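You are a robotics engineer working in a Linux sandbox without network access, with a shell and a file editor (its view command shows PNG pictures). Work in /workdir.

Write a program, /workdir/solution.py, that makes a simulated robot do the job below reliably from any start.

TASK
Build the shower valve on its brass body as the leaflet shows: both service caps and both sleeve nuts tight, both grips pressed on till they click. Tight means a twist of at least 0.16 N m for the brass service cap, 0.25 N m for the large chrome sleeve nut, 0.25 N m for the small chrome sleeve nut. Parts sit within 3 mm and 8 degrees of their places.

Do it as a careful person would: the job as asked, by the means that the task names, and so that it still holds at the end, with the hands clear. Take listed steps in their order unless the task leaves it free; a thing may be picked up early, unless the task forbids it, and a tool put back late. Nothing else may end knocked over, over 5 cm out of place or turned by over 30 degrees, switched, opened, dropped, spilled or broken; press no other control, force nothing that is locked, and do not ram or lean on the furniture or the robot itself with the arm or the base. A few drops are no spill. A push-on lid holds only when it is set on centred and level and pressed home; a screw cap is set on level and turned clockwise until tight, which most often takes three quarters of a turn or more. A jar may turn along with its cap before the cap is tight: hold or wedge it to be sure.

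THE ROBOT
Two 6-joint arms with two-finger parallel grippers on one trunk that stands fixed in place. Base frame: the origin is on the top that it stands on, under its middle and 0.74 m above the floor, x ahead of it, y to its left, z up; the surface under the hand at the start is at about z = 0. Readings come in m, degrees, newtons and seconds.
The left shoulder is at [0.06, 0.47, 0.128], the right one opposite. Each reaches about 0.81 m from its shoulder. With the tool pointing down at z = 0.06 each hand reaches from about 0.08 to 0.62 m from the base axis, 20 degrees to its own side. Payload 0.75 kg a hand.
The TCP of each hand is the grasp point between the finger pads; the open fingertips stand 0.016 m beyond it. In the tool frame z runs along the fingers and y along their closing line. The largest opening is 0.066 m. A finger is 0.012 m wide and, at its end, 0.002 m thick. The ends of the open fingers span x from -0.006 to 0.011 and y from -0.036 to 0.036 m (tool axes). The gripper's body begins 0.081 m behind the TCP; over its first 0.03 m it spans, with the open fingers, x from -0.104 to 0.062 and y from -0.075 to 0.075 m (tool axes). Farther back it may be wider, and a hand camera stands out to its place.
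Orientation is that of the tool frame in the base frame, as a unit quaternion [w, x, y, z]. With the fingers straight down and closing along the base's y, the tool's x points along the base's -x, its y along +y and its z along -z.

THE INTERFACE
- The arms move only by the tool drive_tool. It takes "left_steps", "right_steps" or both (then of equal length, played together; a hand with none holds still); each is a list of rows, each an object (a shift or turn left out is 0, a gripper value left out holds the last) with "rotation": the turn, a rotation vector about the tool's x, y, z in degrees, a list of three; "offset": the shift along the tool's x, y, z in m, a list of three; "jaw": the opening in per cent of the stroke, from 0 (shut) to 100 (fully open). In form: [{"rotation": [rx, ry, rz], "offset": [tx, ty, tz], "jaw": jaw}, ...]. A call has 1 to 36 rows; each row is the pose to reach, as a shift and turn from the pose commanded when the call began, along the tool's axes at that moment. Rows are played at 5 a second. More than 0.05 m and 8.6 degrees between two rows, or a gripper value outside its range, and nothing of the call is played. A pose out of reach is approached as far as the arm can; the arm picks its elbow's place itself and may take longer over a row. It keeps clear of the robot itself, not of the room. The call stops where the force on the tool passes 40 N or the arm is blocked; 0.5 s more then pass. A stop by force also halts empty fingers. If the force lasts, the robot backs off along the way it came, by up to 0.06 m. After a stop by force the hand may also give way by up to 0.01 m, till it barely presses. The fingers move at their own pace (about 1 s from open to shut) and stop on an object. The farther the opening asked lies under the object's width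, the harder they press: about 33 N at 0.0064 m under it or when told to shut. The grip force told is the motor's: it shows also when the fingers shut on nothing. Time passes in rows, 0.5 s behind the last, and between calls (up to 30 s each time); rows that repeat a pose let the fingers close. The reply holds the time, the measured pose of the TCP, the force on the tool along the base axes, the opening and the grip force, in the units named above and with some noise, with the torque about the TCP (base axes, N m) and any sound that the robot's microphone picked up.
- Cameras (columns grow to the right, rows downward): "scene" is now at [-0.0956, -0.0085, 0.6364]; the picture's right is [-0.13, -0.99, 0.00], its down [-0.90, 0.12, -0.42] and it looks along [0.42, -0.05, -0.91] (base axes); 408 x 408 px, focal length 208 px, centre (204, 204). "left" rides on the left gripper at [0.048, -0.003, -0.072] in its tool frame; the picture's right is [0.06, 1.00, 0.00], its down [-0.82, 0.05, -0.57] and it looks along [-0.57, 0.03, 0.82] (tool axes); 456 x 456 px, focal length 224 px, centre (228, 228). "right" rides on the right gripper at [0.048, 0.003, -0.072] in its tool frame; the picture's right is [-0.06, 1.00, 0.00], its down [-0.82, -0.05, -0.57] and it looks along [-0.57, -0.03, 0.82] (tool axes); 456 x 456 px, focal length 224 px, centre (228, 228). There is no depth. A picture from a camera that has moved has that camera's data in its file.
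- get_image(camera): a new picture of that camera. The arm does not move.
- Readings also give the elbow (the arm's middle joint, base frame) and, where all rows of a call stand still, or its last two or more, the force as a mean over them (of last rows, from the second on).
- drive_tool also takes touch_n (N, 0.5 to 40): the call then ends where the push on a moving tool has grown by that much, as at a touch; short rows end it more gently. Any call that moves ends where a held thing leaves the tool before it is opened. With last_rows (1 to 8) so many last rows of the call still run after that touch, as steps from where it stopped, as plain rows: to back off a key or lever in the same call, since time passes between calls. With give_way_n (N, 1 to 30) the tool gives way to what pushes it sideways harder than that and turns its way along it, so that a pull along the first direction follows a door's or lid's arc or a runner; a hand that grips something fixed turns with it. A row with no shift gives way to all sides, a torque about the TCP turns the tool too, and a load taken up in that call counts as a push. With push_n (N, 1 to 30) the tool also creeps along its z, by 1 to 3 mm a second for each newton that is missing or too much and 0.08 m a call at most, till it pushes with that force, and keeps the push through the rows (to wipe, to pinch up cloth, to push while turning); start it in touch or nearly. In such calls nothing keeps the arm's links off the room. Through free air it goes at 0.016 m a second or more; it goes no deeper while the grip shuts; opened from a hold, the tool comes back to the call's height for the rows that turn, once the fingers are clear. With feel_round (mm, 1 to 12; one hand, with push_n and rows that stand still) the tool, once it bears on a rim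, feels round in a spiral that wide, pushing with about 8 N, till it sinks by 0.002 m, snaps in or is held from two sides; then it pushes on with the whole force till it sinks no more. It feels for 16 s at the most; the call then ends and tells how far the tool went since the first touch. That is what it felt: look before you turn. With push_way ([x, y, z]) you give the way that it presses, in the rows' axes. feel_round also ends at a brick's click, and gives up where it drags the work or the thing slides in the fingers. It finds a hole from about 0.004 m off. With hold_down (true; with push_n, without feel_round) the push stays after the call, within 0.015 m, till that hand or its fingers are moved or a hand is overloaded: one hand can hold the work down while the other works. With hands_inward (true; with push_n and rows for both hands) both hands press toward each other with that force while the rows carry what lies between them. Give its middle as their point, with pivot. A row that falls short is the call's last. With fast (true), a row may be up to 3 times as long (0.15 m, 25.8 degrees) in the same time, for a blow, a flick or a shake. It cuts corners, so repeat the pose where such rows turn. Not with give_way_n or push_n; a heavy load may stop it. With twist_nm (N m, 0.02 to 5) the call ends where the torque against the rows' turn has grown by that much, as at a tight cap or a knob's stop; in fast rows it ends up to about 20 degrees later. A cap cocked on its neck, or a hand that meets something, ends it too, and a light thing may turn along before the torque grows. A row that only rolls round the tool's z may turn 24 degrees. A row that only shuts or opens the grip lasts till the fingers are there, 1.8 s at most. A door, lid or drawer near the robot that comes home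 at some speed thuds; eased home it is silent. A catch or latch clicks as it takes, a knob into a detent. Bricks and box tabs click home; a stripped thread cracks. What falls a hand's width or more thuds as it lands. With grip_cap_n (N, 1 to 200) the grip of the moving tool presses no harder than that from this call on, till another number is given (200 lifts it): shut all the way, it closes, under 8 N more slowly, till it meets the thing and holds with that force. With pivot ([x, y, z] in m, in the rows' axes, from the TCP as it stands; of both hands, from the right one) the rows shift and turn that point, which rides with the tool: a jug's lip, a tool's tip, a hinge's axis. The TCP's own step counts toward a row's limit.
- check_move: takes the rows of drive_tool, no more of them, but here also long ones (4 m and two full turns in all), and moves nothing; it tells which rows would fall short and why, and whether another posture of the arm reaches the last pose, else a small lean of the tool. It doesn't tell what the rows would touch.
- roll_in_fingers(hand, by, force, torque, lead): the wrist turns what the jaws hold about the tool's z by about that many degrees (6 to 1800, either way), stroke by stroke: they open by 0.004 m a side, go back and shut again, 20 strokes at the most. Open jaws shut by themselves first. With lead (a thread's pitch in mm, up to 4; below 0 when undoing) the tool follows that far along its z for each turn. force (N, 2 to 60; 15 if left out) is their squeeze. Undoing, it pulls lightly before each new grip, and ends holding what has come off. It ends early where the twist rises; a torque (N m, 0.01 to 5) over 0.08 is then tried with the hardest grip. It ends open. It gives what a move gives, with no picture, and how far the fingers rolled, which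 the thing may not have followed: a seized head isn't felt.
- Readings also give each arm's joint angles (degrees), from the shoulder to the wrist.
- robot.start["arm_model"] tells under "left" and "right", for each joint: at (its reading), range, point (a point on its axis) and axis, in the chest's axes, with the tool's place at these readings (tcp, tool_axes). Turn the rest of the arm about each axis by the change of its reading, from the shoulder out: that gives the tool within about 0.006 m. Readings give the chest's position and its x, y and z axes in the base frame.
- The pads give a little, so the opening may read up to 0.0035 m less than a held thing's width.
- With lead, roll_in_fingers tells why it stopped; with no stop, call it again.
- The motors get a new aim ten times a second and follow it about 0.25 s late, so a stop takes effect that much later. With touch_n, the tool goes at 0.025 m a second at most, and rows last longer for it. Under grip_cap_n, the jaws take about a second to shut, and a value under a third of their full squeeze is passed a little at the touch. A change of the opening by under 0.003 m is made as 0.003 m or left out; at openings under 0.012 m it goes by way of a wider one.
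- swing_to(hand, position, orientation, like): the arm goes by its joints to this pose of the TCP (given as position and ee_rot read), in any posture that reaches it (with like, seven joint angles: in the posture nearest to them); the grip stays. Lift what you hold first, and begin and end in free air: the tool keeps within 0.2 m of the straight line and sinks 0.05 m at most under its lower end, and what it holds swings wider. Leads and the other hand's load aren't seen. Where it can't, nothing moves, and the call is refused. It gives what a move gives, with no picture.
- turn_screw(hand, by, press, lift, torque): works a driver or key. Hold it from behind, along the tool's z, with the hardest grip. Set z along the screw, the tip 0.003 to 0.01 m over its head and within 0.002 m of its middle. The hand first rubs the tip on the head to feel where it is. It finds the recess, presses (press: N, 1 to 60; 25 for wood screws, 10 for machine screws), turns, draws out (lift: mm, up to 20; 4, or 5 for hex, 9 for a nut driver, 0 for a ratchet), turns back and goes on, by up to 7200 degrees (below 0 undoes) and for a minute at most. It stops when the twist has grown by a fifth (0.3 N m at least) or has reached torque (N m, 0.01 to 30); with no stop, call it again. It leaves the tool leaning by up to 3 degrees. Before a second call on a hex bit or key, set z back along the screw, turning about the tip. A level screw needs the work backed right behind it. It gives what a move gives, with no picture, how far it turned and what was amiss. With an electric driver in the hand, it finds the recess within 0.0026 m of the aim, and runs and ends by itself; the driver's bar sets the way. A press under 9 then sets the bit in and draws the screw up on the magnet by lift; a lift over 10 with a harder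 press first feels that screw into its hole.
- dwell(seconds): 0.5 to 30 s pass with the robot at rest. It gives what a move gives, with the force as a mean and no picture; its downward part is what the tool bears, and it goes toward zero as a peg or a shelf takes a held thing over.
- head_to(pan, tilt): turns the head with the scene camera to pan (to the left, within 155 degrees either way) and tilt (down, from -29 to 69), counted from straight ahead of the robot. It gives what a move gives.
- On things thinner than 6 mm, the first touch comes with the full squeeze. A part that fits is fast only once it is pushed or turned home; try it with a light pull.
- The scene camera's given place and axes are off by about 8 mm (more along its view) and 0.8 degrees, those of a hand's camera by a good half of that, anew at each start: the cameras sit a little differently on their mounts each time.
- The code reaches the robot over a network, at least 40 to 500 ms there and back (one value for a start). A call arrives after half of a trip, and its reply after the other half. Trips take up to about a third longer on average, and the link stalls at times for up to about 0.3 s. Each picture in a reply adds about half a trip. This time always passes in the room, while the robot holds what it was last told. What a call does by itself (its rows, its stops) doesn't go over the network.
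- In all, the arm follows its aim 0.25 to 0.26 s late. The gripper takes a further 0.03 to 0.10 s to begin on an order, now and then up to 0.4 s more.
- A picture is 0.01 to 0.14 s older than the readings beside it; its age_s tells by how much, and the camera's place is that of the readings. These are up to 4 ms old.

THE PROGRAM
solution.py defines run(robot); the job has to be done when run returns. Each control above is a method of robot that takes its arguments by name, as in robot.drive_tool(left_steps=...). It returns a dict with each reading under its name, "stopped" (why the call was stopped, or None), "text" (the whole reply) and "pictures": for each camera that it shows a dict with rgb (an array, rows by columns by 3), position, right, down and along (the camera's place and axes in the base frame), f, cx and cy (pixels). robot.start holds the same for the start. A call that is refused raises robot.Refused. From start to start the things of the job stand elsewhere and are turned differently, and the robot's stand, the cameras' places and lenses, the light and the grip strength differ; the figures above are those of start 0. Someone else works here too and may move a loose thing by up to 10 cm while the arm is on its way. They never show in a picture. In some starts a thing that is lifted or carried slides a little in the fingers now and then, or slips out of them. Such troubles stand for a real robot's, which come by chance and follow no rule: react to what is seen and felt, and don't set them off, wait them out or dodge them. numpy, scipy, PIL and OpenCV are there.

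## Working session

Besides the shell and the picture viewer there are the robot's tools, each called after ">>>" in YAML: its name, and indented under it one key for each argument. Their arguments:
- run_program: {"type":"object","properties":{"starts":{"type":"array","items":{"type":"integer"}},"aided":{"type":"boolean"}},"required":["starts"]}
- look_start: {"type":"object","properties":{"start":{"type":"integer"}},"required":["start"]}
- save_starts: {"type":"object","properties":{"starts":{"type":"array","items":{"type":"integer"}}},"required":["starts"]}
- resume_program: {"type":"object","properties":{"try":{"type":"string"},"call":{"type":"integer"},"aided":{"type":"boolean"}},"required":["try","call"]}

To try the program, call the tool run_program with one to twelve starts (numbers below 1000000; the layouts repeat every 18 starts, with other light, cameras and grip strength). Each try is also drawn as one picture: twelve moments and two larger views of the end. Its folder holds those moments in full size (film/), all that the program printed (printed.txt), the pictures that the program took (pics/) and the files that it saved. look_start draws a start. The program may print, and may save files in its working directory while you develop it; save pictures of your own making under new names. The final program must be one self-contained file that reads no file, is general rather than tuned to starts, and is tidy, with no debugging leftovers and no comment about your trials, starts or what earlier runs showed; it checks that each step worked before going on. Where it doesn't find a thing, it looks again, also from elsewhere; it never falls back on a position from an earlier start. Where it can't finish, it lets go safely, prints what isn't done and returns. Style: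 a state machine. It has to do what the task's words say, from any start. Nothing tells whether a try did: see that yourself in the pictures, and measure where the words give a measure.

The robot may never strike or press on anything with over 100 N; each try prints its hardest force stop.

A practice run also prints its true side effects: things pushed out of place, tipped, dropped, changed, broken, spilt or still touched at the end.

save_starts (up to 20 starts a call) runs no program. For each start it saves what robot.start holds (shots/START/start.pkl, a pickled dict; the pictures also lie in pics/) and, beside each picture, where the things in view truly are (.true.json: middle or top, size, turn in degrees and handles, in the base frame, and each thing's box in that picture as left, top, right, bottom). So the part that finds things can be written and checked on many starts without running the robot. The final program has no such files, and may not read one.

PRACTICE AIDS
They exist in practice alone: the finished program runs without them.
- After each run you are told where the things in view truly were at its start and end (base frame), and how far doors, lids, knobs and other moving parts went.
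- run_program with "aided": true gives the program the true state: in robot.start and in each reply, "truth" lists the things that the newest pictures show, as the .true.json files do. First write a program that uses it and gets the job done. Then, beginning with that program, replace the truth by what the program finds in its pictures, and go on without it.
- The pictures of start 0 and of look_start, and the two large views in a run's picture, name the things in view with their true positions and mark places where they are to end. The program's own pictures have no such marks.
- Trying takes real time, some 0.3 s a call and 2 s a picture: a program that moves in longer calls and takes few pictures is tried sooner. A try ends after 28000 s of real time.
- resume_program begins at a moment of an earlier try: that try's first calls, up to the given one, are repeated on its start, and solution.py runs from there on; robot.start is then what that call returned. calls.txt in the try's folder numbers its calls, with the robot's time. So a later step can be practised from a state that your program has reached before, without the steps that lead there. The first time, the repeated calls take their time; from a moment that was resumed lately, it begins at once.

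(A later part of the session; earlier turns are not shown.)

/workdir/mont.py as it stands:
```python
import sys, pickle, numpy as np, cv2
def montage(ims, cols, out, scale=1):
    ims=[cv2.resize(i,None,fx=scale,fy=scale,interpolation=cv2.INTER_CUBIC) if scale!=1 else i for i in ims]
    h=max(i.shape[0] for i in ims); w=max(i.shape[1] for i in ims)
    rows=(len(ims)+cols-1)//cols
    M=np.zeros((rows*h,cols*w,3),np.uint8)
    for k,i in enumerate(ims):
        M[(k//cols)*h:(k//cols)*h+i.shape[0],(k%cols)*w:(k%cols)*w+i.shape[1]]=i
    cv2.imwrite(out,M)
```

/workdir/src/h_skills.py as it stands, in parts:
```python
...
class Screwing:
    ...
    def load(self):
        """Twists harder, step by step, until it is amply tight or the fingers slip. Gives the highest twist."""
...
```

```bash
cd /workdir && cat src/h_skills.py src/i_job.py
```

```text
# --------------------------------------------------------------------------
# Work in touch: setting a part on, pressing it home and screwing it tight.
# --------------------------------------------------------------------------

STEP_FORCE, LIGHT_FORCE = 4.0, 3.0
GENTLE_READING, FIRM_READING = 31.0, 36.0
SEARCH_PITCH, SEARCH_TURNS = 1.1 * MM, 4
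THREAD_PITCH, FREE_TURNING, LEAST_TURNING = 1.5 * MM, 930 * DEG, 720 * DEG
SCREW_FORCE = 4.0
TWIST_STIFFNESS, TWIST_MARGIN = 0.13 / DEG, 0.07


def carrying(tool, held, place):
    """The pose nearest to tool in which the hand holds a part at a place."""
    rotation = turn_between((tool @ held.pose)[:3, 2], place[:3, 2]) @ tool[:3, :3]
    return pose(place[:3, 3] - rotation @ held.pose[:3, 3], rotation)


class Descent:
    """A hand that goes down a vertical line with a limited force. Heights are those of a point that rides with it."""

    def __init__(self, arm, tool, point):
        self.arm, self.tool, self.point = arm, tool, np.asarray(point)
        self.aim = apply(tool, self.point)
        self.give = arm.give(arm.joints)[1]
        self.step = float(np.clip(STEP_FORCE * self.give, 2 * MM, 4 * MM))
        self.force = 0.0

    @property
    def place(self):
        return apply(self.arm.tool, self.point)

    @property
    def height(self):
        return self.place[2]

    def move(self, aims):
        """Takes the point through these aims. Gives why the robot stopped it, or None."""
        poses = [pose(aim - self.tool[:3, :3] @ self.point, self.tool[:3, :3]) for aim in aims]
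        stopped = self.arm.follow(poses + poses[-1:], self.force)
        self.aim = aims[-1]
        if stopped:
            self.force, self.aim = 0.0, self.place
        return stopped

    def sink(self, floor, limit, enough=lambda: False, highest_reading=GENTLE_READING):
        """Goes down to a height or until the limit of the force does no more. Tells whether it got there."""
        stalls = 0
        while self.height > floor and not enough():
            before = self.height
            drop = max(self.aim[2] - max(before - self.step, floor - 2 * MM), 0)
            if self.move([self.aim - drop / 2 * UP, self.aim - drop * UP]):
                return False
            if before - self.height > 0.3 * self.step:
                stalls = 0
                self.force = max(self.force - max(self.aim[2] - self.height, 0) / self.give, 0)
                continue
            room = highest_reading - norm(self.arm.reply[self.arm.side + "_force"])
            rise = min(limit - self.force, max(limit / 4, LIGHT_FORCE), room)
            self.force += max(rise, 0)
            stalls += rise < 1 and before - self.height < 0.4 * MM
            if stalls >= (1 if limit < 10 else 2):
                return False
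        return True

    def feel_round(self):
        """Slides in a spiral on the rim that the part stands on. Tells whether it sank in."""
        rim, centre = self.height, self.aim
        for turns in np.array_split(np.arange(1, 12 * SEARCH_TURNS + 1) / 12, 4 * SEARCH_TURNS):
            if self.move([centre + rot_z(2 * np.pi * t) @ [SEARCH_PITCH * (t + 0.4), 0, 0] for t in turns]):
                return False
            if self.height < rim - 1.2 * MM:
                self.aim = np.r_[self.place[:2], self.aim[2]]
                return True
        self.move([centre])
        return False

    def enter(self, entered):
        """Goes down past every rim, feeling round where it catches. Tells whether it is past them."""
        for _ in range(4):
            if self.sink(entered, LIGHT_FORCE):
                return True
            if not self.feel_round():
                return False
        return False

    def ease(self):
        if self.force:
            self.force = 0.0
            self.move([self.aim])


class Screwing:
    """A hand that turns a cap or a nut clockwise, stroke by stroke."""

    def __init__(self, arm, place, handling, turned):
        self.arm, self.handling, self.turned = arm, handling, turned
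        self.start = place + self.lead(turned) * UP
        self.place, self.aim, self.opening = place, -ROLL_LIMIT, arm.jaw

    @staticmethod
    def lead(turned):
        return THREAD_PITCH * np.clip(turned / (2 * np.pi), 0, 3)

    @property
    def roll(self):
        return self.arm.terms(self.arm.tool)[3]

    @property
    def twist(self):
        reply = self.arm.reply
        return reply.get(self.arm.side + "_mean torque", reply[self.arm.side + "_torque"])[2]

    def roll_to(self, end, step, force, **options):
        rolls = np.linspace(self.aim, end, int(abs(end - self.aim) / step) + 2)[1:]
        stopped = self.arm.follow([self.arm.facing(self.place, roll) for roll in [*rolls, end]], force, **options)
        self.aim = end
        if stopped:
            self.arm.command = self.arm.command @ pose(rotation=rot_z(self.twist / TWIST_STIFFNESS))
            self.aim = self.roll
        return stopped

    def stroke(self):
        """Turns until the wrist is at its end or the thread resists. Tells whether it resists."""
        start = self.roll
        quick = np.clip(start + FREE_TURNING - self.turned, start, ROLL_LIMIT - 15 * DEG)
        stopped = (self.roll_to(quick, 14 * DEG, SCREW_FORCE, twist_nm=0.14)
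                   or self.roll_to(ROLL_LIMIT - 15 * DEG, 5 * DEG, SCREW_FORCE, twist_nm=0.12))
        self.turned += self.roll - start
        return bool(stopped)

    def load(self):
        """Twists harder, step by step, until it is amply tight or the fingers slip. Gives the highest twist."""
        highest, start = 0.0, self.roll
        while highest < 1.6 * self.handling.torque + TWIST_MARGIN and self.aim < min(start + 14 * DEG, ROLL_LIMIT):
            self.roll_to(self.aim + 1.2 * DEG, DEG, SCREW_FORCE)
            highest = max(highest, self.twist)
        self.turned += self.roll - start
        self.roll_to(self.roll + 0.3 * DEG, 5 * DEG, 0)
        return highest

    def take_hold(self):
        self.arm.set_jaw(0)
        if abs(self.arm.opening - self.handling.width) > WIDTH_PLAY:
            raise Trouble("the fingers did not close on it")

    def let_go(self):
        self.arm.set_jaw(self.opening)
        self.arm.resync_roll()

    def wind_back(self, roll):
        """Rolls the open hand, and follows the thread down."""
        self.place = self.start - self.lead(self.turned) * UP
        self.roll_to(roll, 22 * DEG, 0)
        self.arm.correct(self.arm.facing(self.place, roll), np.zeros(3))
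        self.arm.go([self.arm.facing(self.place, roll)])

    def loosen(self):
        while self.turned > 0:
            self.wind_back(ROLL_LIMIT)
            self.take_hold()
            back = min(self.turned, 2 * ROLL_LIMIT)
            self.roll_to(ROLL_LIMIT - back, 10 * DEG, 0)
            self.turned -= back
            self.let_go()

    def tighten(self):
        """Gives the twist that was reached, with the fingers open again. What jams early is undone."""
        for _ in range(6):
            self.take_hold()
            twist = self.load() if self.stroke() else 0.0
            self.let_go()
            if twist > self.handling.torque + TWIST_MARGIN:
                if self.turned > LEAST_TURNING:
                    return twist
                self.loosen()
                raise Trouble("it jammed on its thread")
            self.wind_back(-ROLL_LIMIT)
        raise Trouble(f"it is not tight after {self.turned / DEG:.0f} degrees")


# --------------------------------------------------------------------------
# The job as a state machine. Each state does its work and names the next.
# --------------------------------------------------------------------------

MAX_SETBACKS, MAX_SEARCHES, MAX_RELAYS = 14, 3, 8
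LOOK_HEIGHT = TALLEST_LOOSE + 12 * MM
PAD = np.array([PAD_X, 0, 10 * MM])
GRASP_PLAY = np.array([4, 3, 2.5]) * MM
SEAT_PLAY = 3 * MM
SLIDING_FORCE = 10
FINGERTIPS = TIP_CORNERS.mean(0)


class Job(Cell):
    def __init__(self, robot):
        super().__init__(robot)
        self.steps = [(KINDS[name], port) for name, port in LEAFLET_STEPS]
        self.arm = self.part = self.grip = self.held = None
        self.begin_step()

    def begin_step(self):
        self.setbacks = self.searches = self.relays = 0
        self.failures = Counter()
        self.last_place = self.placed = None
        self.relay = self.home = False
        self.turned = 0.0
        self.scene.least_gap = TIGHT_GAP

    @property
    def kind(self):
        return self.steps[0][0]

    @property
    def port(self):
        return self.steps[0][1]

    @property
    def handling(self):
        return HANDLING[self.kind.name]

    def run(self):
        state = self.survey
        while state is not None:
            try:
                state = state()
            except (Trouble, self.robot.Refused) as trouble:
                print(f"{state.__name__} ({self.kind.name if self.steps else 'end'}): {trouble}")
                self.setbacks += 1
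                going_on = self.steps and self.setbacks <= MAX_SETBACKS and self.searches < MAX_SEARCHES
                state = self.recover if going_on else self.give_up

    def rise(self, height):
        """Takes the working hand straight up until its fingertips are at a height."""
        arm, end = self.active, above(self.active.tool, height)
        if end[2, 3] > arm.tool[2, 3] + 2 * MM:
            arm.go(line(arm.tool, arm.nearest(arm.terms(end)), 6 * MM))

    # ---- finding

    def survey(self):
        self.find_body()
        shots = [(arm, picture) for arm in self.arms for picture in [*self.calibrate(arm), *self.sweep(arm)]]
        self.calibration.refine()
        scene, pictures = self.scene, [picture for _, picture in shots]
        scene.body = self.calibration.body
        for arm, picture in shots:
            arm.place_camera(picture)
        leaflet = locate_leaflet(pictures, scene.leaflet, (35 * MM, 35 * MM, 4 * DEG))
        scene.leaflet = scene.leaflet if leaflet is None else leaflet
        scene.take_in(pictures)
        self.arm = self.active
        return self.choose

    def wanted(self):
        return [part for part in self.scene.loose if part.kind is self.kind and part.belief > LIKELY]

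    def choose(self):
        """Picks the part, the hand and the grip for the step."""
        plans = [(*plan_fetch(self.scene, part, self.port, self.failures), part) for part in self.wanted()]
        if not plans:
            return self.search
        _, arm, grip, self.relay, self.part = min(plans, key=lambda plan: min(plan[0], 999) - 100 * plan[4].belief)
        self.last_place = self.part.middle
        if not self.part.studied and (arm is None or not self.scene.on_mat(self.part)):
            return self.study
        if arm is None:
            self.scene.least_gap = max(self.scene.least_gap - MM, -3 * MM)
            raise Trouble("no hand can take it")
        self.arm, self.grip = arm, grip
        return self.approach

    def search(self):
        """Looks for a part where it was last, and then everywhere."""
        for pictures in self.look_round(self.last_place, self.searches):
            self.scene.take_in(pictures, self.kind)
            if self.wanted():
                return self.choose
        self.searches += 1
        raise Trouble("it was not found")

    def study(self):
        """Looks at a part from several sides, to learn how it lies."""
        pictures = self.look_at(self.part.middle)
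        self.scene.take_in(pictures, self.kind)
        for part in self.wanted():
            if norm(part.middle - self.part.middle) < 30 * MM:
                self.scene.refine(pictures, part)
                part.studied = True
        self.relays += 1
        if self.relays > MAX_RELAYS:
            raise Trouble("it cannot be made out how it lies")
        return self.choose

    def confirm(self):
        """Looks at the chosen part from near and takes its place from that picture."""
        scene, picture = self.scene, self.look(self.arm)
        seen = examine(picture, self.part, TABLE_SIGMA if scene.on_mat(self.part) else NEAR_SIGMA)
        scene.take_in([picture], None if seen and seen.score > SURE else self.kind)
        same = [part for part in scene.loose if part.repeats(seen or self.part)]
        if seen is None or seen.score < UNLIKE or not same:
            self.part.studied = False
            raise Trouble("it is not where it was")
        self.part = same[0]
        self.part.pose = seen.pose

    # ---- fetching

    def stance(self):
        tool = pick_stance(self.scene, self.arm, self.part, self.grip)[1]
        if tool is None:
            raise Trouble("there is no room to take it")
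        return tool

    def approach(self):
        """Brings the hand over the part."""
        self.failures[self.grip] += 1
        over = above(self.stance(), max(LOOK_HEIGHT, self.part.top + HOVER_GAP))
        self.travel(self.arm, self.arm.nearest(self.arm.terms(over)))
        self.confirm()
        return self.grasp

    def grasp(self):
        arm, grip, tool = self.arm, self.grip, self.stance()
        hover, middle = above(tool, self.part.top + HOVER_GAP), self.part.middle
        arm.jaw = grip.opening
        arm.go(eased([arm.tool] + arm.path(arm.tool, hover)))
        arm.creep(hover, tool, legs=4)
        self.confirm()
        tool[:3, 3] += self.part.middle - middle
        miss = apply(inverse(arm.tool) @ tool, PAD) - PAD
        if (np.abs(miss) > GRASP_PLAY).any():
            raise Trouble(f"the fingers are {norm(miss) / MM:.0f} mm off")
        arm.set_jaw(0)
        self.scene.remove(self.part)
        if not grip.holds(arm):
            raise Trouble("the fingers did not close on it")
        offset = difference(inverse(arm.tool) @ tool, pose()) * [1, 0, 1, 0, 1, 0]
        self.held = Part(self.kind, nudged(pose(), offset) @ inverse(grip.tool))
        self.failures[grip] -= 1
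        self.rise(max(self.part.top, self.part.top - self.part.bottom + self.scene.floor(middle)) + HOVER_GAP)
        return self.put_down if self.relay else self.carry

    def put_down(self):
        """Puts the held part on the mat, as nearly upright as the grip allows, to take it anew."""
        arm, held, put = self.arm, self.held, self.grip.put
        tool = plan_relay(self.scene, arm, held, self.grip, self.port)
        if tool is None:
            raise Trouble("there is no room to put it down")
        self.travel(arm, arm.nearest(arm.terms(raised(tool, LOOK_HEIGHT))), held)
        start, end = raised(tool, 25 * MM), raised(tool, 7 * MM)
        arm.go(eased([arm.tool] + arm.path(arm.tool, start)))
        arm.creep(start, end, held.middle)
        descent = Descent(arm, end, held.middle)
        descent.sink(put.middle[2] - 8 * MM, LIGHT_FORCE)
        self.let_go(descent)
        axis = (arm.tool @ held.pose)[:3, 2]
        frame = pose(descent.place * [1, 1, 0], rot_z(np.arctan2(axis[1], axis[0])))
        part = Part(self.kind, frame @ self.kind.resting(self.kind.tilts[put.way]))
        self.scene.add(part)
        self.rise(put.top + HOVER_GAP)
        self.relays += 1
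        if self.relays > MAX_RELAYS:
            raise Trouble("it has been put down too often")
        return self.choose

    def let_go(self, descent):
        descent.ease()
        self.arm.set_jaw(self.grip.opening)
        self.held = None

    def carry(self):
        """Brings the held part over its port."""
        tool = port_stance(self.scene, self.arm, self.port, self.grip, self.held)[1]
        if tool is None:
            self.failures[self.grip] += 1
            return self.put_down
        self.travel(self.arm, raised(tool, stack_top(self.scene, self.port) + 16 * MM - self.handling.rest), self.held)
        return self.set_on

    # ---- fitting

    def sight_port(self):
        """A picture, and the port's pose in it as the working arm reckons poses."""
        picture = self.look(self.arm)
        return picture, self.arm.tool @ picture.mount @ inverse(picture.camera) @ self.scene.port(self.port)

    def clicked(self):
        return self.handling.clicks and "snap" in self.arm.heard

    def set_on(self):
        """Lowers the held part into or onto its port and presses it in as far as it goes."""
        arm, handling, foot = self.arm, self.handling, self.held.pose[:3, 3]
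        port = self.sight_port()[1]
        start, end = (carrying(arm.tool, self.held, raised(port, height))
                      for height in (stack_top(self.scene, self.port) + 16 * MM, handling.touch + 4.5 * MM))
        self.placed = Part(self.kind, raised(self.scene.port(self.port), handling.safe))
        arm.heard, self.turned = "", 0.0
        arm.creep(start, end, foot, legs=5)
        descent = Descent(arm, end, foot)
        descent.enter(handling.entered)
        descent.sink(handling.rest - 8 * MM, handling.push_force, self.clicked)
        if not self.grip.holds(arm):
            raise Trouble("it left the fingers")
        if descent.height > handling.safe:
            raise Trouble("it caught on the rim")
        self.home = self.clicked() or handling.push_force < SLIDING_FORCE and descent.height < handling.seat + SEAT_PLAY
        self.placed.pose[2, 3] = min(max(descent.height, handling.rest) + 4 * MM, handling.safe)
        self.let_go(descent)
        self.rise(self.placed.top + HOVER_GAP)
        return self.inspect

    def inspect(self):
        """Checks in a picture, and if in doubt in several, that the part is on its port."""
        def shows(picture):
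            heights = np.arange(self.handling.seat - 2 * MM, self.handling.touch, 2 * MM)
            return self.scene.shows_on_port(picture, self.port, self.kind, heights)

        if shows(self.look(self.active)) < LIKELY:
            scores = [shows(picture) for picture in self.look_at(self.placed.middle)]
            if np.median(scores or [0]) < (LIKELY + UNLIKE) / 2:
                self.last_place, self.placed = self.placed.middle, None
                raise Trouble("it is not on its port")
        if self.handling.torque:
            return self.tighten
        return self.next_step if self.home else self.press

    def come_onto(self, tool, opening, point):
        """Brings the empty hand down into a pose on the placed part. Gives that pose, corrected by sight."""
        arm, top = self.arm, max(self.placed.top, stack_top(self.scene, self.port)) + HOVER_GAP
        self.travel(arm, arm.nearest(arm.terms(above(tool, top))), jaw=opening)
        tool = nudged(tool, np.r_[(self.sight_port()[1] - self.scene.port(self.port))[:3, 3], 0, 0, 0])
        arm.creep(above(tool, top), tool, point, legs=5)
        return tool

    def press(self):
        """Presses the placed part home with the fingertips."""
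        handling, part = self.handling, self.placed
        tips = part.pose @ pose((handling.push_height + 3 * MM) * UP, rot_y(np.pi))
        tools = [frame @ pose(-FINGERTIPS) for frame in all_round(tips)]
        _, tool, self.arm = min(((*best_stance(self.scene, arm, tools, handling.push_opening, part.top + HOVER_GAP, [self.port]), arm)
                                 for arm in self.arms), key=lambda stance: stance[0])
        if tool is None:
            raise Trouble("there is no room to press it")
        self.arm.heard = ""
        descent = Descent(self.arm, self.come_onto(tool, handling.push_opening, FINGERTIPS), FINGERTIPS)
        descent.sink(handling.seat + handling.push_height - 8 * MM, handling.push_force + 3, self.clicked, FIRM_READING)
        proud = descent.height - handling.push_height - handling.seat
        descent.ease()
        self.rise(part.top + HOVER_GAP)
        if not (self.clicked() if handling.clicks else abs(proud) < SEAT_PLAY):
            raise Trouble(f"it is not home, and stands {proud / MM:.1f} mm above its seat")
        self.home = True
        return self.inspect

    def tighten(self):
        """Screws the placed cap or nut down until it is tight."""
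        handling = self.handling
        height = handling.rest - Screwing.lead(self.turned) + handling.tip + FINGERTIP
        place = self.placed.pose[:3, 3] * [1, 1, 0] + height * UP
        arm = self.arm = min(self.arms, key=lambda arm: arm.radius(place))
        tool = self.come_onto(arm.facing(place, -ROLL_LIMIT), min(handling.width + 2 * FINGER_GAP, FULL_OPENING), np.zeros(3))
        screwing = Screwing(arm, tool[:3, 3], handling, self.turned)
        try:
            twist = screwing.tighten()
        finally:
            self.turned = screwing.turned
        self.rise(self.placed.top + HOVER_GAP)
        print(f"{self.kind.name}: tight with {twist:.2f} N m after {self.turned / DEG:.0f} degrees")
        return self.next_step

    def next_step(self):
        self.placed.pose[2, 3] = self.handling.seat
        self.scene.stacks[self.port].append(self.placed)
        self.scene.unfitted[self.kind] -= 1
        self.steps.pop(0)
        self.begin_step()
        return self.choose if self.steps else self.finish

    def finish(self):
        self.park()
        print("The valve is built.")

    # ---- setbacks

    def recover(self):
        """Gets the hand clear and goes on from where the part is now."""
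        arm = self.active
        if self.arm is None:
            return self.survey
        holding = self.held is not None and self.grip.holds(self.arm)
        if self.held is not None and not holding:
            self.last_place, self.held = self.arm.tool[:3, 3], None
            port = raised(self.scene.port(self.port), self.handling.safe)
            if norm((port[:3, 3] - self.last_place)[:2]) < 25 * MM:
                self.placed = Part(self.kind, port)
        if arm is not None:
            if not holding and arm.jaw == 0:
                arm.set_jaw(min(max(self.grip.opening, arm.opening + FINGER_GAP), FULL_OPENING))
            self.rise(LOOK_HEIGHT if self.placed is None else self.placed.top + HOVER_GAP + holding * self.handling.tip)
        if holding:
            relay, self.placed = self.relay or self.placed is not None, None
            return self.put_down if relay else self.carry
        if self.placed is None:
            return self.choose
        self.failures[self.placed] += 1
        return self.inspect if self.failures[self.placed] < 3 else self.take_off

    def take_off(self):
        """Counts a part that will not go home as loose again, so that it is fetched anew."""
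        part, self.placed, self.home = self.placed, None, False
        part.studied = True
        self.scene.add(part)
        return self.choose

    def give_up(self):
        """Puts down what is held, clears the hands and tells what is not done."""
        with suppress(Trouble, self.robot.Refused):
            if self.held is not None and self.grip.holds(self.arm):
                self.put_down()
        with suppress(Trouble, self.robot.Refused):
            if self.held is not None:
                descent = Descent(self.arm, self.arm.tool, self.held.middle)
                descent.sink(0, LIGHT_FORCE)
                self.let_go(descent)
            if self.active is not None:
                self.rise(LOOK_HEIGHT + 60 * MM)
            self.park()
        print("Not done:", ", ".join(f"{kind.name} ({port} port)" for kind, port in self.steps) or "clearing the hands")


def run(robot):
    Job(robot).run()
```

```bash
cd /workdir && cat src/dev_base.py src/dev_job.py lib.py; ls runs | tail -30
```

```text
import pickle, time, io, os
np.set_printoptions(precision=2,suppress=True,linewidth=200)
LOG=[]; MOVES=[]
G=globals()
class P(pickle.Pickler):
    def persistent_id(self,o):
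        if o is G.get('ROBOT'): return 'ROBOT'
        if isinstance(o,type) and G.get(o.__name__) is o and o.__module__==__name__: return 'class:'+o.__name__
        for table in ('KINDS','PORTS'):
            for k,v in G.get(table,{}).items():
                if v is o: return table+':'+k
        if callable(o) and getattr(o,'__name__','')=='<lambda>': return 'none:'
class U(pickle.Unpickler):
    def persistent_load(self,p):
        if p=='ROBOT': return G.get('ROBOT')
        a,b=p.split(':'); return None if a=='none' else G[b] if a=='class' else G[a][b]
def dump(o,path):
    with open(path,'wb') as f: P(f).dump(o)
def load(path):
    with open(path,'rb') as f: return U(f).load()
def small(pic):
    return dict({k:v for k,v in pic.__dict__.items() if k in('level','tint','size','focal','centre','camera','joints','opening','mount')},rgb=np.clip(pic.rgb,0,255).round().astype(np.uint8))
def big(d):
    p=Picture.__new__(Picture); p.__dict__.update(d); p.rgb=d['rgb'].astype(np.float32)
    if 'level' not in d: p.level=float(np.median(p.rgb[is_mat(p.rgb)][:,2]))
    if 'mount' in d: p.fingers=finger_mask(p,2)
    return p
def keep(arm,pic,tag,**kw):
    LOG.append(dict(side=arm.side,tag=tag,pic=small(pic),truth=getattr(pic,'truth',None),t=getattr(pic,'t',None),**kw))
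NAME={"mesh strainer":"strainer","green check valve":"check valve","brass service cap":"service cap","large chrome sleeve nut":"large nut","small chrome sleeve nut":"small nut","red stop ring":"stop ring"}
def kind_of(t): return KINDS.get(NAME.get(t['name'],t['name']))
class Spy:
    def __init__(s,r): s.r=r; s.start=r.start; s.Refused=r.Refused; s.truth=r.start.get('truth'); s.t=r.start.get('time_s',0); s.n=0
    def __getattr__(s,n):
        def f(**k):
            a=getattr(s.r,n)(**k); s.n+=1
            if a.get('truth'): s.truth=a['truth']
            s.t=a.get('time_s',s.t)
            return a
        return f
_look=Arm.look
def look(self):
    p=_look(self); p.truth=ROBOT.truth; p.t=ROBOT.t; return p
Arm.look=look
_follow=Arm.follow
def follow(self,poses,force=0.0,**o):
    r=_follow(self,poses,force,**o); a=self.reply
    MOVES.append(dict(side=self.side,goal=self.joints_for(poses[-1]),cmd=solve_joints(self.command,self.shoulder),q=self.joints,way=self.lead,trim=self.trim.copy(),target=poses[-1],push=np.ravel(force)[-1],F=a.get(self.side+'_mean force',a[self.side+'_force']),T=a[self.side+'_torque'],stopped=r,t=a['time_s'],opts=o,n=len(poses),tool=self.tool,opening=self.opening))
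    if r and 'torque grew' not in r: print('STOP',ROBOT.t,r[:70])
    return r
Arm.follow=follow
# dev hooks: log every state, picture and move; snapshot at each state for resume
EVENTS=[]
def note(*a):
    EVENTS.append(' '.join([f'{ROBOT.t:.0f}s #{ROBOT.n}']+[f'{x:.2f}' if isinstance(x,float) else str(x) for x in a]))
_clook=Cell.look
def clook(self,arm,*a,**k):
    p=_clook(self,arm,*a,**k); j=self
    keep(arm,p,G.get('STATE'),model=arm.tool@arm.mount,kind=j.steps and j.kind.name,port=j.steps and j.port,held=j.held and j.held.pose.copy(),part=j.part and j.part.pose.copy(),body=j.scene.body,n=ROBOT.n,stack=[(q.kind.name,q.pose.copy()) for q in j.scene.stacks[j.port]] if j.steps else [])
    if G.get('STATE') not in('survey','approach') and p.truth and j.steps:
        c=[t for t in p.truth if kind_of(t) is j.kind]
        if c:
            t=min(c,key=lambda t:norm(np.array(t['centre'])-arm.tool[:3,3])); W=pose(np.r_[np.round((j.scene.body[:2,3]-[0.005,0])/0.05)*0.05+[0.005,0],0])@inverse(j.scene.body)@p.camera@inverse(p.mount)
            note('   truth',t['centre'],'tilt',t['tilt'],'foot',t['foot_top_z'][0]*1000,'yaw',t['yaw'],*(['inhand',((apply(inverse(W),t['centre'])-j.held.middle)/MM).round(1),'tilt %.1f'%(np.arccos(min(1,(W@j.held.pose)[2,2]))/DEG)] if j.held else []))
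    return p
Cell.look=clook
_move=Descent.move
def move(self,poses):
    f=self.force; r=_move(self,poses); o=apply(self.tool,self.point); d=(self.place-o)/MM; a=self.arm; s=(self.aim-o)/MM
    note(f'      F{f:.0f} z{self.height/MM:.1f} xy{d[0]:.1f},{d[1]:.1f} aim{s[0]:.1f},{s[1]:.1f},{self.aim[2]/MM:.1f} read{a.reply[a.side+"_force"]}',r or '',a.heard); return r
Descent.move=move
_roll=Screwing.roll_to
def roll_to(self,end,step,force,**o):
    r=_roll(self,end,step,force,**o); a=self.arm; note(f'      roll{self.roll/DEG:.1f} aim{self.aim/DEG:.1f} T{self.twist:.2f} op{a.opening/MM:.1f} miss',((a.tool[:3,3]-self.place)/MM).round(1),'STOP' if r else '',a.heard); return r
Screwing.roll_to=roll_to
def wrap(name):
    f=getattr(Job,name)
    def g(self):
        G['STATE']=name
        if name!='survey': os.makedirs('snap',exist_ok=True); dump(self,f'snap/{ROBOT.n}.pkl')
        note(name,self.steps and self.kind.name,self.arm and self.arm.side,*([f'tilt {np.arctan2(self.grip.tool[0,2],-self.grip.tool[2,2])/DEG:.0f} w{self.grip.width/MM:.0f} way {self.part.way}->{self.grip.put.way} at {(self.part.middle/MM).round()} b{self.part.belief:.2f} r {self.arm.radius(self.part.middle):.2f} relay {self.relay}'] if name=='approach' else []))
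        try: return f(self)
        except Trouble as e: note('!!',e); raise
    g.__name__=name; setattr(Job,name,g)
for name in 'survey choose approach study grasp carry set_on inspect tighten press next_step recover search put_down give_up finish take_off'.split(): wrap(name)
def run(robot):
    G['ROBOT']=Spy(robot); t0=time.process_time(); job=None
    try:
        if G.get('RESUME'):
            path,state=RESUME; job=load(path); ROBOT.n=int(os.path.basename(path)[:-4]); job.robot=ROBOT
            job.survey=getattr(job,state)
        else: job=Job(ROBOT)
        job.run()
    finally:
        print('left',len(job.steps),'t',ROBOT.t,'calls',ROBOT.n,'pics',len(LOG),'cpu',round(time.process_time()-t0))
        open('events.txt','w').write('\n'.join(EVENTS)+'\n'); dump(dict(log=LOG,moves=MOVES,body=job.scene.body),'log.pkl')
import glob,sys
from mont import montage
for f in sorted(glob.glob('/workdir/src/[a-z]_*.py')): exec(compile(open(f).read(),f,'exec'))
exec(open('/workdir/src/dev_base.py').read())
def bgr(p): 
    r=p['rgb'] if isinstance(p,dict) else p.rgb
    return np.ascontiguousarray(np.clip(r,0,255).astype(np.uint8)[...,::-1])
def crop(p,point,half,scale,camera=None):
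    c=p.project(np.array(point,float),camera); 
    M=np.array([[scale,0,(half-c[0])*scale],[0,scale,(half-c[1])*scale]])
    im=cv2.warpAffine(bgr(p),M,(2*half*scale,2*half*scale),flags=cv2.INTER_CUBIC)
    return im,(lambda px:np.asarray(px)@M[:,:2].T+M[:,2])
def dots(im,px,col=(0,255,255),r=1):
    for q in np.asarray(px).reshape(-1,2):
        if np.isfinite(q).all() and abs(q).max()<1e4: cv2.circle(im,(int(q[0]*16),int(q[1]*16)),int(r*16),col,-1,cv2.LINE_AA,4)
def show_fit(p,kind,part,half=60,scale=4,flip=True,found=True):
    im,f=crop(p,apply(part,[0,0,kind.height/2]),half,scale)
    im=cv2.convertScaleAbs(im,alpha=1.3)
    pts,px,nn,cc=part_edges(p,Part(kind,part)); dots(im,f(px),(0,255,255),1)
    if found: e=find_edges(p,Part(kind,part),2); dots(im,f(e[1][e[3]]),(255,0,255),1)
    return np.ascontiguousarray(im[::-1,::-1]) if flip else im
class FakeRobot:
    def __init__(s,n): s.start=pickle.load(open(f'/workdir/shots/{n}/start.pkl','rb'))
018_start6
019_start4
020_start4
021_start4
022_start13
022_start2
022_start4
022_start6
023_start2
024_start0
024_start3
024_start6
025_start1
025_start10
025_start11
025_start12
025_start13
025_start14
025_start17
025_start2
025_start4
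025_start5
025_start7
025_start8
026_start15
026_start16
026_start6
026_start7
026_start8
026_start9
```

```bash
cd /workdir && for s in 6 7 8 9 15 16; do echo "== $s"; cat runs/026_start$s/printed.txt | cut -c1-170 | uniq -c | tail -25; done
```

```text
== 6
      1 service cap: tight with 0.33 N m after 1078 degrees
      1 STOP 453.6 stopped in row 5 (left hand): the held thing left the tool; the comman
      1 carry (service cap): the left hand was stopped: stopped in row 5 (left hand): the held thing left the tool; the commanded pose is now the measured one
      1 grasp (service cap): there is no room to take it
      1 grasp (service cap): it is not where it was
      1 grasp (service cap): the fingers are 6 mm off
      1 service cap: tight with 0.36 N m after 1072 degrees
      1 grasp (flow cartridge): the fingers did not close on it
      1 grasp (flow cartridge): the fingers are 3 mm off
      1 large nut: tight with 0.49 N m after 1089 degrees
      1 small nut: tight with 0.52 N m after 1094 degrees
      1 The valve is built.
      1 left 0 t 1633.3 calls 918 pics 119 cpu 80
== 7
      1 approach (check valve): it is not where it was
      1 service cap: tight with 0.36 N m after 1072 degrees
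      1 service cap: tight with 0.29 N m after 1092 degrees
      1 large nut: tight with 0.53 N m after 1095 degrees
      1 small nut: tight with 0.50 N m after 1091 degrees
      1 The valve is built.
      1 left 0 t 1511.7 calls 753 pics 86 cpu 54
== 8
      1 service cap: tight with 0.33 N m after 1096 degrees
      1 service cap: tight with 0.33 N m after 1094 degrees
      1 STOP 824.6 stopped in row 3 (left hand): the force on the tool passed its limit a
      1 large nut: tight with 0.48 N m after 1094 degrees
      1 small nut: tight with 0.53 N m after 1090 degrees
      1 approach (flow grip): it is not where it was
      1 The valve is built.
      1 left 0 t 1374.4 calls 784 pics 89 cpu 54
== 9
      1 service cap: tight with 0.34 N m after 1096 degrees
      1 service cap: tight with 0.34 N m after 1083 degrees
      1 STOP 741.0 stopped in row 3 (left hand): the force on the tool passed its limit a
      1 large nut: tight with 0.57 N m after 1090 degrees
      1 STOP 911.2 stopped in row 5 (right hand): the held thing left the tool; the comma
      1 put_down (small nut): the right hand was stopped: stopped in row 5 (right hand): the held thing left the tool; the commanded pose is now the measured one
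      1 small nut: tight with 0.48 N m after 1102 degrees
      1 The valve is built.
      1 left 0 t 1282.7 calls 751 pics 88 cpu 49
== 15
      1 STOP 254.5 stopped in row 6 (left hand): the held thing left the tool; the comman
      1 carry (check valve): the left hand was stopped: stopped in row 6 (left hand): the held thing left the tool; the commanded pose is now the measured one
      1 inspect (check valve): it is not on its port
      2 grasp (check valve): the fingers are 5 mm off
      1 grasp (check valve): there is no room to take it
      1 grasp (check valve): the fingers are 4 mm off
      1 approach (service cap): it is not where it was
      1 service cap: tight with 0.35 N m after 1087 degrees
      1 service cap: tight with 0.33 N m after 1079 degrees
      1 large nut: tight with 0.54 N m after 1099 degrees
      1 small nut: tight with 0.48 N m after 1079 degrees
      1 STOP 1330.2 stopped in row 2 (right hand): the force on the tool passed its limit 
      1 The valve is built.
      1 left 0 t 1432.7 calls 791 pics 103 cpu 56
== 16
      1 inspect (strainer): it is not on its port
      1 set_on (strainer): it caught on the rim
      1 approach (strainer): it is not where it was
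     12 put_down (strainer): there is no room to put it down
      1 Not done: strainer (hot port), strainer (cold port), check valve (hot port), check valve (cold port), service cap (hot port), service cap (cold port), thermostat cartridg
      1 left 13 t 568.4 calls 260 pics 34 cpu 152
```

```bash
cd /workdir && for s in 6 7 8 9 15 16; do echo "== $s"; grep -n -i "force on\|passed" runs/026_start$s/events.txt | cut -c1-200; done; cat t25.py t31.py t32.py
```

```text
== 6
== 7
== 8
266:825s #478       F29 z81.7 xy0.2,-0.1 aim0.2,-0.1,81.7 read[3.0, -2.7, 1.3] stopped in row 3 (left hand): the force on the tool passed its limit at 40 N (the readings are from after the stop); the 
== 9
259:741s #451       F32 z82.5 xy0.3,0.4 aim0.3,0.4,82.5 read[3.0, -2.9, 1.7] stopped in row 3 (left hand): the force on the tool passed its limit at 40 N (the readings are from after the stop); the co
== 15
437:1330s #724       F5 z88.3 xy2.3,0.3 aim2.3,0.3,88.3 read[2.1, 3.1, 1.3] stopped in row 2 (right hand): the force on the tool passed its limit at 40 N (the readings are from after the stop); the co
== 16
# on-port check on inspect pictures
from t22 import *
R={}
for run in sorted(glob.glob('runs/025_start*')+glob.glob('runs/024_start*')+glob.glob('runs/026_start*')) if len(sys.argv)<2 else sys.argv[1:]:
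    D=load(run+'/log.pkl'); j=first_job(run); sc=fresh(j)
    for e in D['log']:
        if e['tag']!='inspect': continue
        p=big(e['pic']); sc.body=e['body']; k=KINDS[e['kind']]; h=HANDLING[k.name]; port=e['port']
        steps=list(LEAFLET_STEPS); i=steps.index((k.name,port))
        def stacks(n): 
            sc.stacks={q:[Part(KINDS[a],raised(sc.port(q),HANDLING[a].seat)) for a,b in steps[:n] if b==q] for q in PORTS}
        def scan(kind,port):
            hh=HANDLING[kind.name]; hs=np.arange(hh.seat-3*MM,hh.touch+MM,1.5*MM); P=PORTS[port]; rim=P.edge_height/MM+1
            others=[Part(Kind('',(),[(0,rim,P.outer/MM,BRASS,BRASS),(rim,rim+.05,P.bore/MM,BLACK,BLACK)]),sc.port(port)),*sc.stacks[port]]
            s=[shows_among(p,Part(kind,raised(sc.port(port),z)),others) for z in hs]; return max(s),hs[np.argmax(s)]
        stacks(i); s,z=scan(k,port)
        ts=[t for t in e['truth'] if kind_of(t) is k]
        if not ts: continue
        t=min(ts,key=lambda t:norm(apply(gauge(sc.body),t['centre'])[:2]-sc.port(port)[:2,3]))
        if norm(apply(gauge(sc.body),t['centre'])[:2]-sc.port(port)[:2,3])>0.01: print('absent',k.name,round(s,2)); continue
        R.setdefault(k.name,[[],[],[]]); R[k.name][0].append(s); R[k.name][1].append(z/MM-t['foot_top_z'][0]*1000)
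        stacks(i+1); done=set()
        for a,b in steps[i+1:]:
            if b not in done:
                done.add(b); R.setdefault(a,[[],[],[]])[2].append(scan(KINDS[a],b)[0]) 
for k,(a,b,c) in R.items(): print(f'{k:22}',len(a),'present',np.percentile(a,[0,10,50]),'dz',np.percentile(b,[0,10,50,90,100]),'absent',np.percentile(c,[50,90,100]))
# inspect pictures with the on-port score: RUN t0 t1
from t22 import *
ims=[]
for spec in sys.argv[1:]:
  run,a,b=spec.split(','); run='runs/'+run; D=load(run+'/log.pkl'); j=first_job(run); sc=fresh(j)
  for e in D['log']:
    if float(a)<=e['t']<=float(b) and e['tag']=='inspect':
        p=big(e['pic']); sc.body=e['body']; k=KINDS[e['kind']]; h=HANDLING[k.name]; sc.stacks[e['port']]=[Part(KINDS[n],q) for n,q in e['stack']]
        s=sc.shows_on_port(p,e['port'],k,np.arange(h.seat-2*MM,h.touch,2*MM))
        im=show_fit(p,k,raised(sc.port(e['port']),h.seat),40,4,found=False); cv2.putText(im,f'{e["t"]:.0f} {s:.2f} L{p.level:.0f}',(3,12),0,0.45,(0,255,255)); ims.append(im)
montage(ims,6,'v/a.png')
# pictures with the believed part drawn: RUN,t0,t1 ...
from t22 import *
ims=[]
for spec in sys.argv[1:]:
  run,a,b=spec.split(','); run='runs/'+run; D=load(run+'/log.pkl')
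  for e in D['log']:
    if float(a)<=e['t']<=float(b) and e['part'] is not None:
        p=big(e['pic']); k=KINDS[e['kind']]; part=Part(k,e['part']); h=int(np.clip(0.045*p.scale(part.middle),30,110))
        if not p.shows(p.project(part.middle)): continue
        s=examine(p,part,NEAR_SIGMA); im=show_fit(p,k,(s or part).pose,h,max(1,round(160/h))); im=cv2.resize(im,(320,320))
        cv2.putText(im,f'{e["t"]:.0f} {e["tag"]} {s.score if s else -1:.2f} r{resemblance(p,s or part) or -1:.2f}',(3,12),0,0.45,(0,255,255)); ims.append(im)
montage(ims[:30],6,'v/a.png')
```

```bash
cd /workdir && sed -n 245,272p runs/026_start8/events.txt | cut -c1-150; echo; sed -n 243,263p runs/026_start9/events.txt | cut -c1-150; echo; sed -n 418,442p runs/026_start15/events.txt | cut -c1-150; cat t22.py t30.py
```

```text
791s #451       F8 z50.7 xy0.3,0.0 aim0.0,0.0,49.4 read[2.6, -1.4, 13.5]  
792s #452       F8 z48.4 xy0.1,0.0 aim0.0,0.0,46.7 read[0.8, 0.3, 14.5]  
794s #453       F8 z46.5 xy0.1,0.1 aim0.0,0.0,44.4 read[1.3, -1.8, 13.4]  
795s #454       F8 z44.2 xy0.0,-0.3 aim0.0,0.0,42.5 read[0.9, -1.1, 15.0]  
796s #455       F8 z42.7 xy0.0,-0.1 aim0.0,0.0,40.2 read[2.8, -1.1, 17.6]  
797s #456       F8 z42.7 xy0.0,-0.1 aim0.0,0.0,38.7 read[-0.4, 0.1, 17.6]  
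798s #457       F16 z42.3 xy0.1,0.0 aim0.0,0.0,38.7 read[-1.3, 1.2, 23.9]  
800s #458       F23 z40.6 xy0.2,-0.0 aim0.0,0.0,38.3 read[4.7, -3.1, 33.5]  
801s #459       F23 z40.6 xy0.4,0.0 aim0.0,0.0,36.6 read[2.1, -0.4, 34.5]  
802s #460       F23 z40.7 xy0.5,-0.2 aim0.0,0.0,36.6 read[0.2, -0.4, 31.7]  
803s #461       F0 z40.6 xy0.3,-0.4 aim0.0,0.0,36.6 read[0.9, 0.1, 12.9]  
807s #463 inspect flow cartridge left
807s #464    truth [0.39, 0.15, 0.072] tilt 0 foot 43.00 yaw -70.00
807s #464 press flow cartridge left
809s #466    truth [0.39, 0.15, 0.072] tilt 0 foot 43.00 yaw -70.00
817s #472       F0 z84.9 xy-0.3,0.0 aim0.0,0.0,84.6 read[1.8, -1.1, 4.0]  
818s #473       F0 z82.4 xy0.1,-0.3 aim0.0,0.0,80.9 read[0.9, -0.6, 4.2]  
820s #474       F0 z81.8 xy0.2,-0.0 aim0.0,0.0,78.4 read[3.5, -2.8, 13.5]  
821s #475       F9 z81.8 xy0.2,0.0 aim0.0,0.0,77.8 read[2.8, -2.6, 19.5]  
822s #476       F18 z81.9 xy0.3,0.1 aim0.0,0.0,77.8 read[-6.4, 5.7, 25.3]  
823s #477       F26 z81.9 xy0.4,0.2 aim0.0,0.0,77.8 read[-4.6, 3.1, 32.6]  
825s #478       F29 z81.7 xy0.2,-0.1 aim0.2,-0.1,81.7 read[3.0, -2.7, 1.3] stopped in row 3 (left hand): the force on the tool passed its limit at 40 
827s #479 inspect flow cartridge left
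827s #480    truth [0.39, 0.15, 0.072] tilt 0 foot 43.00 yaw -71.00
827s #480 next_step flow cartridge left
827s #480 choose large nut left
827s #480 approach large nut left tilt 8 w51 way 0->0 at [254. -65.  11.] b0.80 r 0.57 relay False
832s #482 grasp large nut left

711s #429       F18 z43.2 xy-0.4,-1.2 aim0.0,0.0,39.5 read[3.1, -2.3, 20.4]  
712s #430       F26 z42.1 xy-0.4,-0.8 aim0.0,0.0,39.2 read[0.5, -0.9, 24.3]  
714s #431       F32 z42.0 xy-0.5,-0.8 aim0.0,0.0,38.1 read[3.9, -5.8, 33.6]  
715s #432       F32 z41.9 xy-0.5,-0.8 aim0.0,0.0,38.0 read[3.3, -4.0, 34.5]  
716s #433       F0 z42.0 xy-0.1,-0.8 aim0.0,0.0,38.0 read[-2.5, 3.1, 12.0]  
719s #435 inspect flow cartridge left
719s #436    truth [0.39, 0.05, 0.072] tilt 0 foot 43.00 yaw -148.00
719s #436 press flow cartridge left
726s #438    truth [0.39, 0.05, 0.072] tilt 0 foot 43.00 yaw -148.00
733s #444       F0 z86.0 xy0.0,0.9 aim0.0,0.0,86.1 read[2.0, -3.2, 2.9]  
734s #445       F0 z82.6 xy0.2,0.6 aim0.0,0.0,82.0 read[3.5, -3.1, 3.5]  
735s #446       F0 z82.5 xy0.2,0.3 aim0.0,0.0,78.6 read[3.2, -4.9, 12.3]  
736s #447       F9 z82.5 xy0.2,0.2 aim0.0,0.0,78.5 read[3.8, -6.5, 19.4]  
738s #448       F18 z82.5 xy0.2,0.2 aim0.0,0.0,78.5 read[-7.4, 10.5, 17.6]  
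739s #449       F26 z82.4 xy0.0,0.3 aim0.0,0.0,78.5 read[0.5, -2.1, 32.5]  
740s #450       F30 z82.4 xy0.1,0.2 aim0.0,0.0,78.4 read[-3.3, 3.8, 33.7]  
741s #451       F32 z82.5 xy0.3,0.4 aim0.3,0.4,82.5 read[3.0, -2.9, 1.7] stopped in row 3 (left hand): the force on the tool passed its limit at 40 N 
743s #452 inspect flow cartridge left
743s #453    truth [0.39, 0.05, 0.072] tilt 0 foot 43.00 yaw -148.00
743s #453 next_step flow cartridge left
743s #453 choose large nut left

1289s #698       F0 z88.2 xy-0.0,-0.7 aim0.0,0.0,86.3 read[1.0, -2.2, 9.3]  
1290s #699       F0 z87.8 xy0.0,-1.0 aim0.0,0.0,84.2 read[-1.1, -0.9, 9.9]  
1292s #700       F3 z87.4 xy0.1,-1.4 aim0.0,0.0,84.0 read[-1.1, 0.5, 10.7]  
1293s #701       F3 z87.3 xy0.1,-1.4 aim0.0,0.0,84.0 read[0.1, 0.0, 10.8]  
1294s #702       F3 z83.8 xy-0.5,-0.1 aim0.0,0.7,84.0 read[1.4, -6.4, 3.6]  
1296s #703       F3 z80.4 xy-0.5,0.2 aim-0.5,-0.1,79.8 read[-2.8, 4.6, 5.5]  
1297s #704       F3 z80.2 xy-0.1,-0.5 aim-0.5,-0.1,76.4 read[0.5, -3.1, 15.1]  
1298s #705       F7 z80.0 xy-0.1,-0.5 aim-0.5,-0.1,76.2 read[-0.9, 1.7, 17.7]  
1299s #706       F11 z80.0 xy-0.1,-0.4 aim-0.5,-0.1,76.0 read[-2.2, 5.2, 18.5]  
1301s #707       F15 z79.9 xy-0.1,-0.5 aim-0.5,-0.1,76.0 read[1.7, -3.1, 26.6]  
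1302s #708       F16 z79.7 xy-0.1,-0.5 aim-0.5,-0.1,75.9 read[-3.5, 8.3, 20.8]  
1303s #709       F16 z79.7 xy-0.1,-0.5 aim-0.5,-0.1,75.7 read[-2.9, 4.9, 22.2]  
1304s #710       F0 z79.7 xy-0.0,-0.5 aim-0.5,-0.1,75.7 read[-5.9, 13.6, 6.8]  
1308s #712 inspect stop ring left
1308s #713    truth [0.255, -0.001, 0.085] tilt 0 foot 80.00 yaw -38.00
1308s #713 press stop ring left
1320s #716    truth [0.255, -0.001, 0.085] tilt 0 foot 80.00 yaw -38.00
1328s #722       F0 z88.4 xy1.1,0.4 aim0.0,0.0,88.6 read[2.5, 5.0, 12.8]  
1329s #723       F0 z88.4 xy1.1,0.5 aim0.0,0.0,84.4 read[3.8, 6.1, 16.2]  
1330s #724       F5 z88.3 xy2.3,0.3 aim2.3,0.3,88.3 read[2.1, 3.1, 1.3] stopped in row 2 (right hand): the force on the tool passed its limit at 40 N 
1332s #725 inspect stop ring right
1332s #726    truth [0.255, 0.0, 0.085] tilt 0 foot 80.00 yaw -35.00
1332s #726 next_step stop ring right
1332s #726 choose temperature grip right
1332s #726 approach temperature grip right tilt 8 w45 way 0->0 at [ 214. -187.   14.] b0.81 r 0.32 relay False
# survey tracker on logs: beliefs of true parts, top false candidates
from lib import *
def first_job(run):
    n=min(int(f[:-4]) for f in os.listdir(run+'/snap')); return load(f'{run}/snap/{n}.pkl')
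def gauge(body): return body@inverse(pose(np.r_[np.round((body[:2,3]-[0.005,0])/0.05)*0.05+[0.005,0],0]))
def fresh(j):
    sc=Scene(j.arms); sc.body,sc.leaflet=j.scene.body,j.scene.leaflet; return sc
def pic(j,e):
    p=big(e['pic']); [a for a in j.arms if a.side==e['side']][0].place_camera(p); return p
if __name__=='__main__':
  for run in sys.argv[1:]:
    D=load(run+'/log.pkl'); j=first_job(run); sc=fresh(j); W=gauge(sc.body)
    E=[e for e in D['log'] if e['tag']=='survey']; t0=time.time()
    sc.take_in([pic(j,e) for e in E])
    T=[(kind_of(t),apply(W,t['centre'])) for e in E for t in e['truth'] if kind_of(t)]
    def off(p): return min([norm(c-p.middle) for k,c in T if k is p.kind]+[9])
    print(run[5:],len(E),len(sc.loose),f'{time.time()-t0:.0f}s',' '.join(f'{p.kind.name[:4]}{p.belief:.2f}'+(f'OFF{off(p)/MM:.0f}' if off(p)>0.004 else '') for p in sc.loose),'|',[f'{c.kind.name[:7]} {c.belief:.2f}' for c in sc.candidates if c not in sc.loose and not any(c.overlaps(p) for p in sc.loose)][:3])
# replay of search pictures for a fallen part: RUN kind t0 t1
from t22 import *
ims=[]
for spec in sys.argv[1:]:
    run,name,a,b=spec.split(','); run='runs/'+run; D=load(run+'/log.pkl'); j=first_job(run); sc=fresh(j); W=gauge(sc.body); k=KINDS[name]
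    for e in D['log']:
        if float(a)<=e['t']<=float(b):
            p=big(e['pic']); t0=time.time(); sc.take_in([p],k)
            T=[t for t in e['truth'] if kind_of(t) is k and t['centre'][2]<0.04]
            print(round(e['t']),e['tag'],f'{time.time()-t0:.1f}s',[(t['centre'],t['tilt'],t['yaw']) for t in T],'|',[f'{(apply(inverse(W),c.middle)/MM).round()} w{c.way} b{c.belief:.2f} s{c.score:.2f} y{np.degrees(np.arctan2(c.pose[1,2],c.pose[0,2])):.0f}{"*" if c in sc.loose else ""}' for c in sc.candidates if c.kind is k][:4])
            for c in sc.loose:
                if c.kind is k and c.way and p.shows(p.project(c.middle),10):
                    s=examine(p,c)
                    if s: im=show_fit(p,k,s.pose,40,4); cv2.putText(im,f'{e["t"]:.0f} {s.score:.2f}',(3,12),0,0.45,(0,255,255)); ims.append(im)
montage(ims[:24],6,'v/a.png')
```

```bash
cd /workdir && grep -n "did not close" -B8 -A6 runs/026_start6/events.txt | cut -c1-160; ls runs/026_start6; sed -n 520,545p runs/026_start6/calls.txt | cut -c1-200
```

```text
273-869s #486       F0 z90.1 xy1.0,0.0 aim0.0,0.0,86.5 read[3.6, -6.4, 12.1]  
274-871s #487 inspect thermostat cartridge left
275-871s #488    truth [0.255, 0.1, 0.076] tilt 0 foot 43.00 yaw -123.00
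276-871s #488 next_step thermostat cartridge left
277-871s #488 choose flow cartridge left
278-871s #488 approach flow cartridge right tilt 0 w19 way 0->0 at [ 389. -133.   29.] b0.65 r 0.47 relay True
279-882s #491 grasp flow cartridge right
280-891s #497    truth [0.387, -0.134, 0.029] tilt 0 foot 0.00 yaw 175.00
281:892s #498 !! the fingers did not close on it
282-892s #498 recover flow cartridge right
283-896s #500 choose flow cartridge right
284-896s #500 search flow cartridge right
285-899s #502    truth [0.386, -0.134, 0.029] tilt 0 foot 0.00 yaw 169.00
286-904s #504    truth [0.386, -0.134, 0.029] tilt 0 foot 0.00 yaw 169.00
287-909s #506    truth [0.386, -0.134, 0.029] tilt 0 foot 0.00 yaw 169.00
calls.txt
events.txt
film
film.png
log.pkl
pics
printed.txt
snap
solution.py
520 944.5 s drive_tool
521 944.6 s get_image
522 946.8 s drive_tool
523 948.4 s drive_tool
524 950.0 s drive_tool
525 951.6 s drive_tool
526 953.2 s drive_tool
527 953.3 s get_image
528 955.0 s drive_tool
529 957.3 s drive_tool
530 962.2 s drive_tool
531 964.2 s drive_tool
532 965.7 s drive_tool
533 967.1 s drive_tool
534 968.3 s drive_tool
535 969.5 s drive_tool
536 970.7 s drive_tool
537 971.9 s drive_tool
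538 972.9 s drive_tool
539 974.1 s drive_tool
540 976.3 s drive_tool
541 984.3 s drive_tool
542 990.7 s drive_tool
543 990.8 s get_image
544 993.1 s drive_tool
545 994.7 s drive_tool
```

```bash
cd /workdir && cat > t33.py <<'E'
from lib import *
j=load('runs/026_start6/snap/498.pkl'); print(j.arm.reply['text']); print(j.grip.width,j.grip.opening)
E
python3 t33.py
```

```text
time_s: 892.4
left_position: [0.305, 0.4436, 0.2161]
left_ee_rot: [-0.012, 0.074, 0.996, -0.049]
left_force: [3.1, -0.3, 0.6]
left_mean force: [2.63, -0.34, 0.51]
left_torque: [-0.02, -0.06, 0.01]
left_opening: 0.0141
left_finger_force: 0.0
left_joint angles: [1.7, -20.3, 0.0, 113.2, 5.6, 88.8, -7.2]
left_elbow: [0.012, 0.4708, 0.4302]
right_position: [0.3866, -0.1359, 0.0451]
right_ee_rot: [-0.017, -0.377, 0.926, 0.011]
right_force: [-3.4, -3.9, 3.2]
right_mean force: [-3.34, -3.39, 2.58]
right_torque: [0.1, -0.04, 0.01]
right_opening: 0.0291
right_finger_force: 32.8
right_joint angles: [44.8, 28.6, 0.0, 84.6, 2.1, 68.1, -0.3]
right_elbow: [0.1991, -0.3319, 0.363]
right joints allow a turn about the tool's z of: [170.0, -170.0]
chest position: [-0.0, 0.0, 0.128]
chest axes: [[1.0, 0.0, 0.0], [0.0, 1.0, 0.0], [0.0, 0.0, 1.0]]
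head pan, tilt: [0.1, 62.1]
0.0194 0.0354
```

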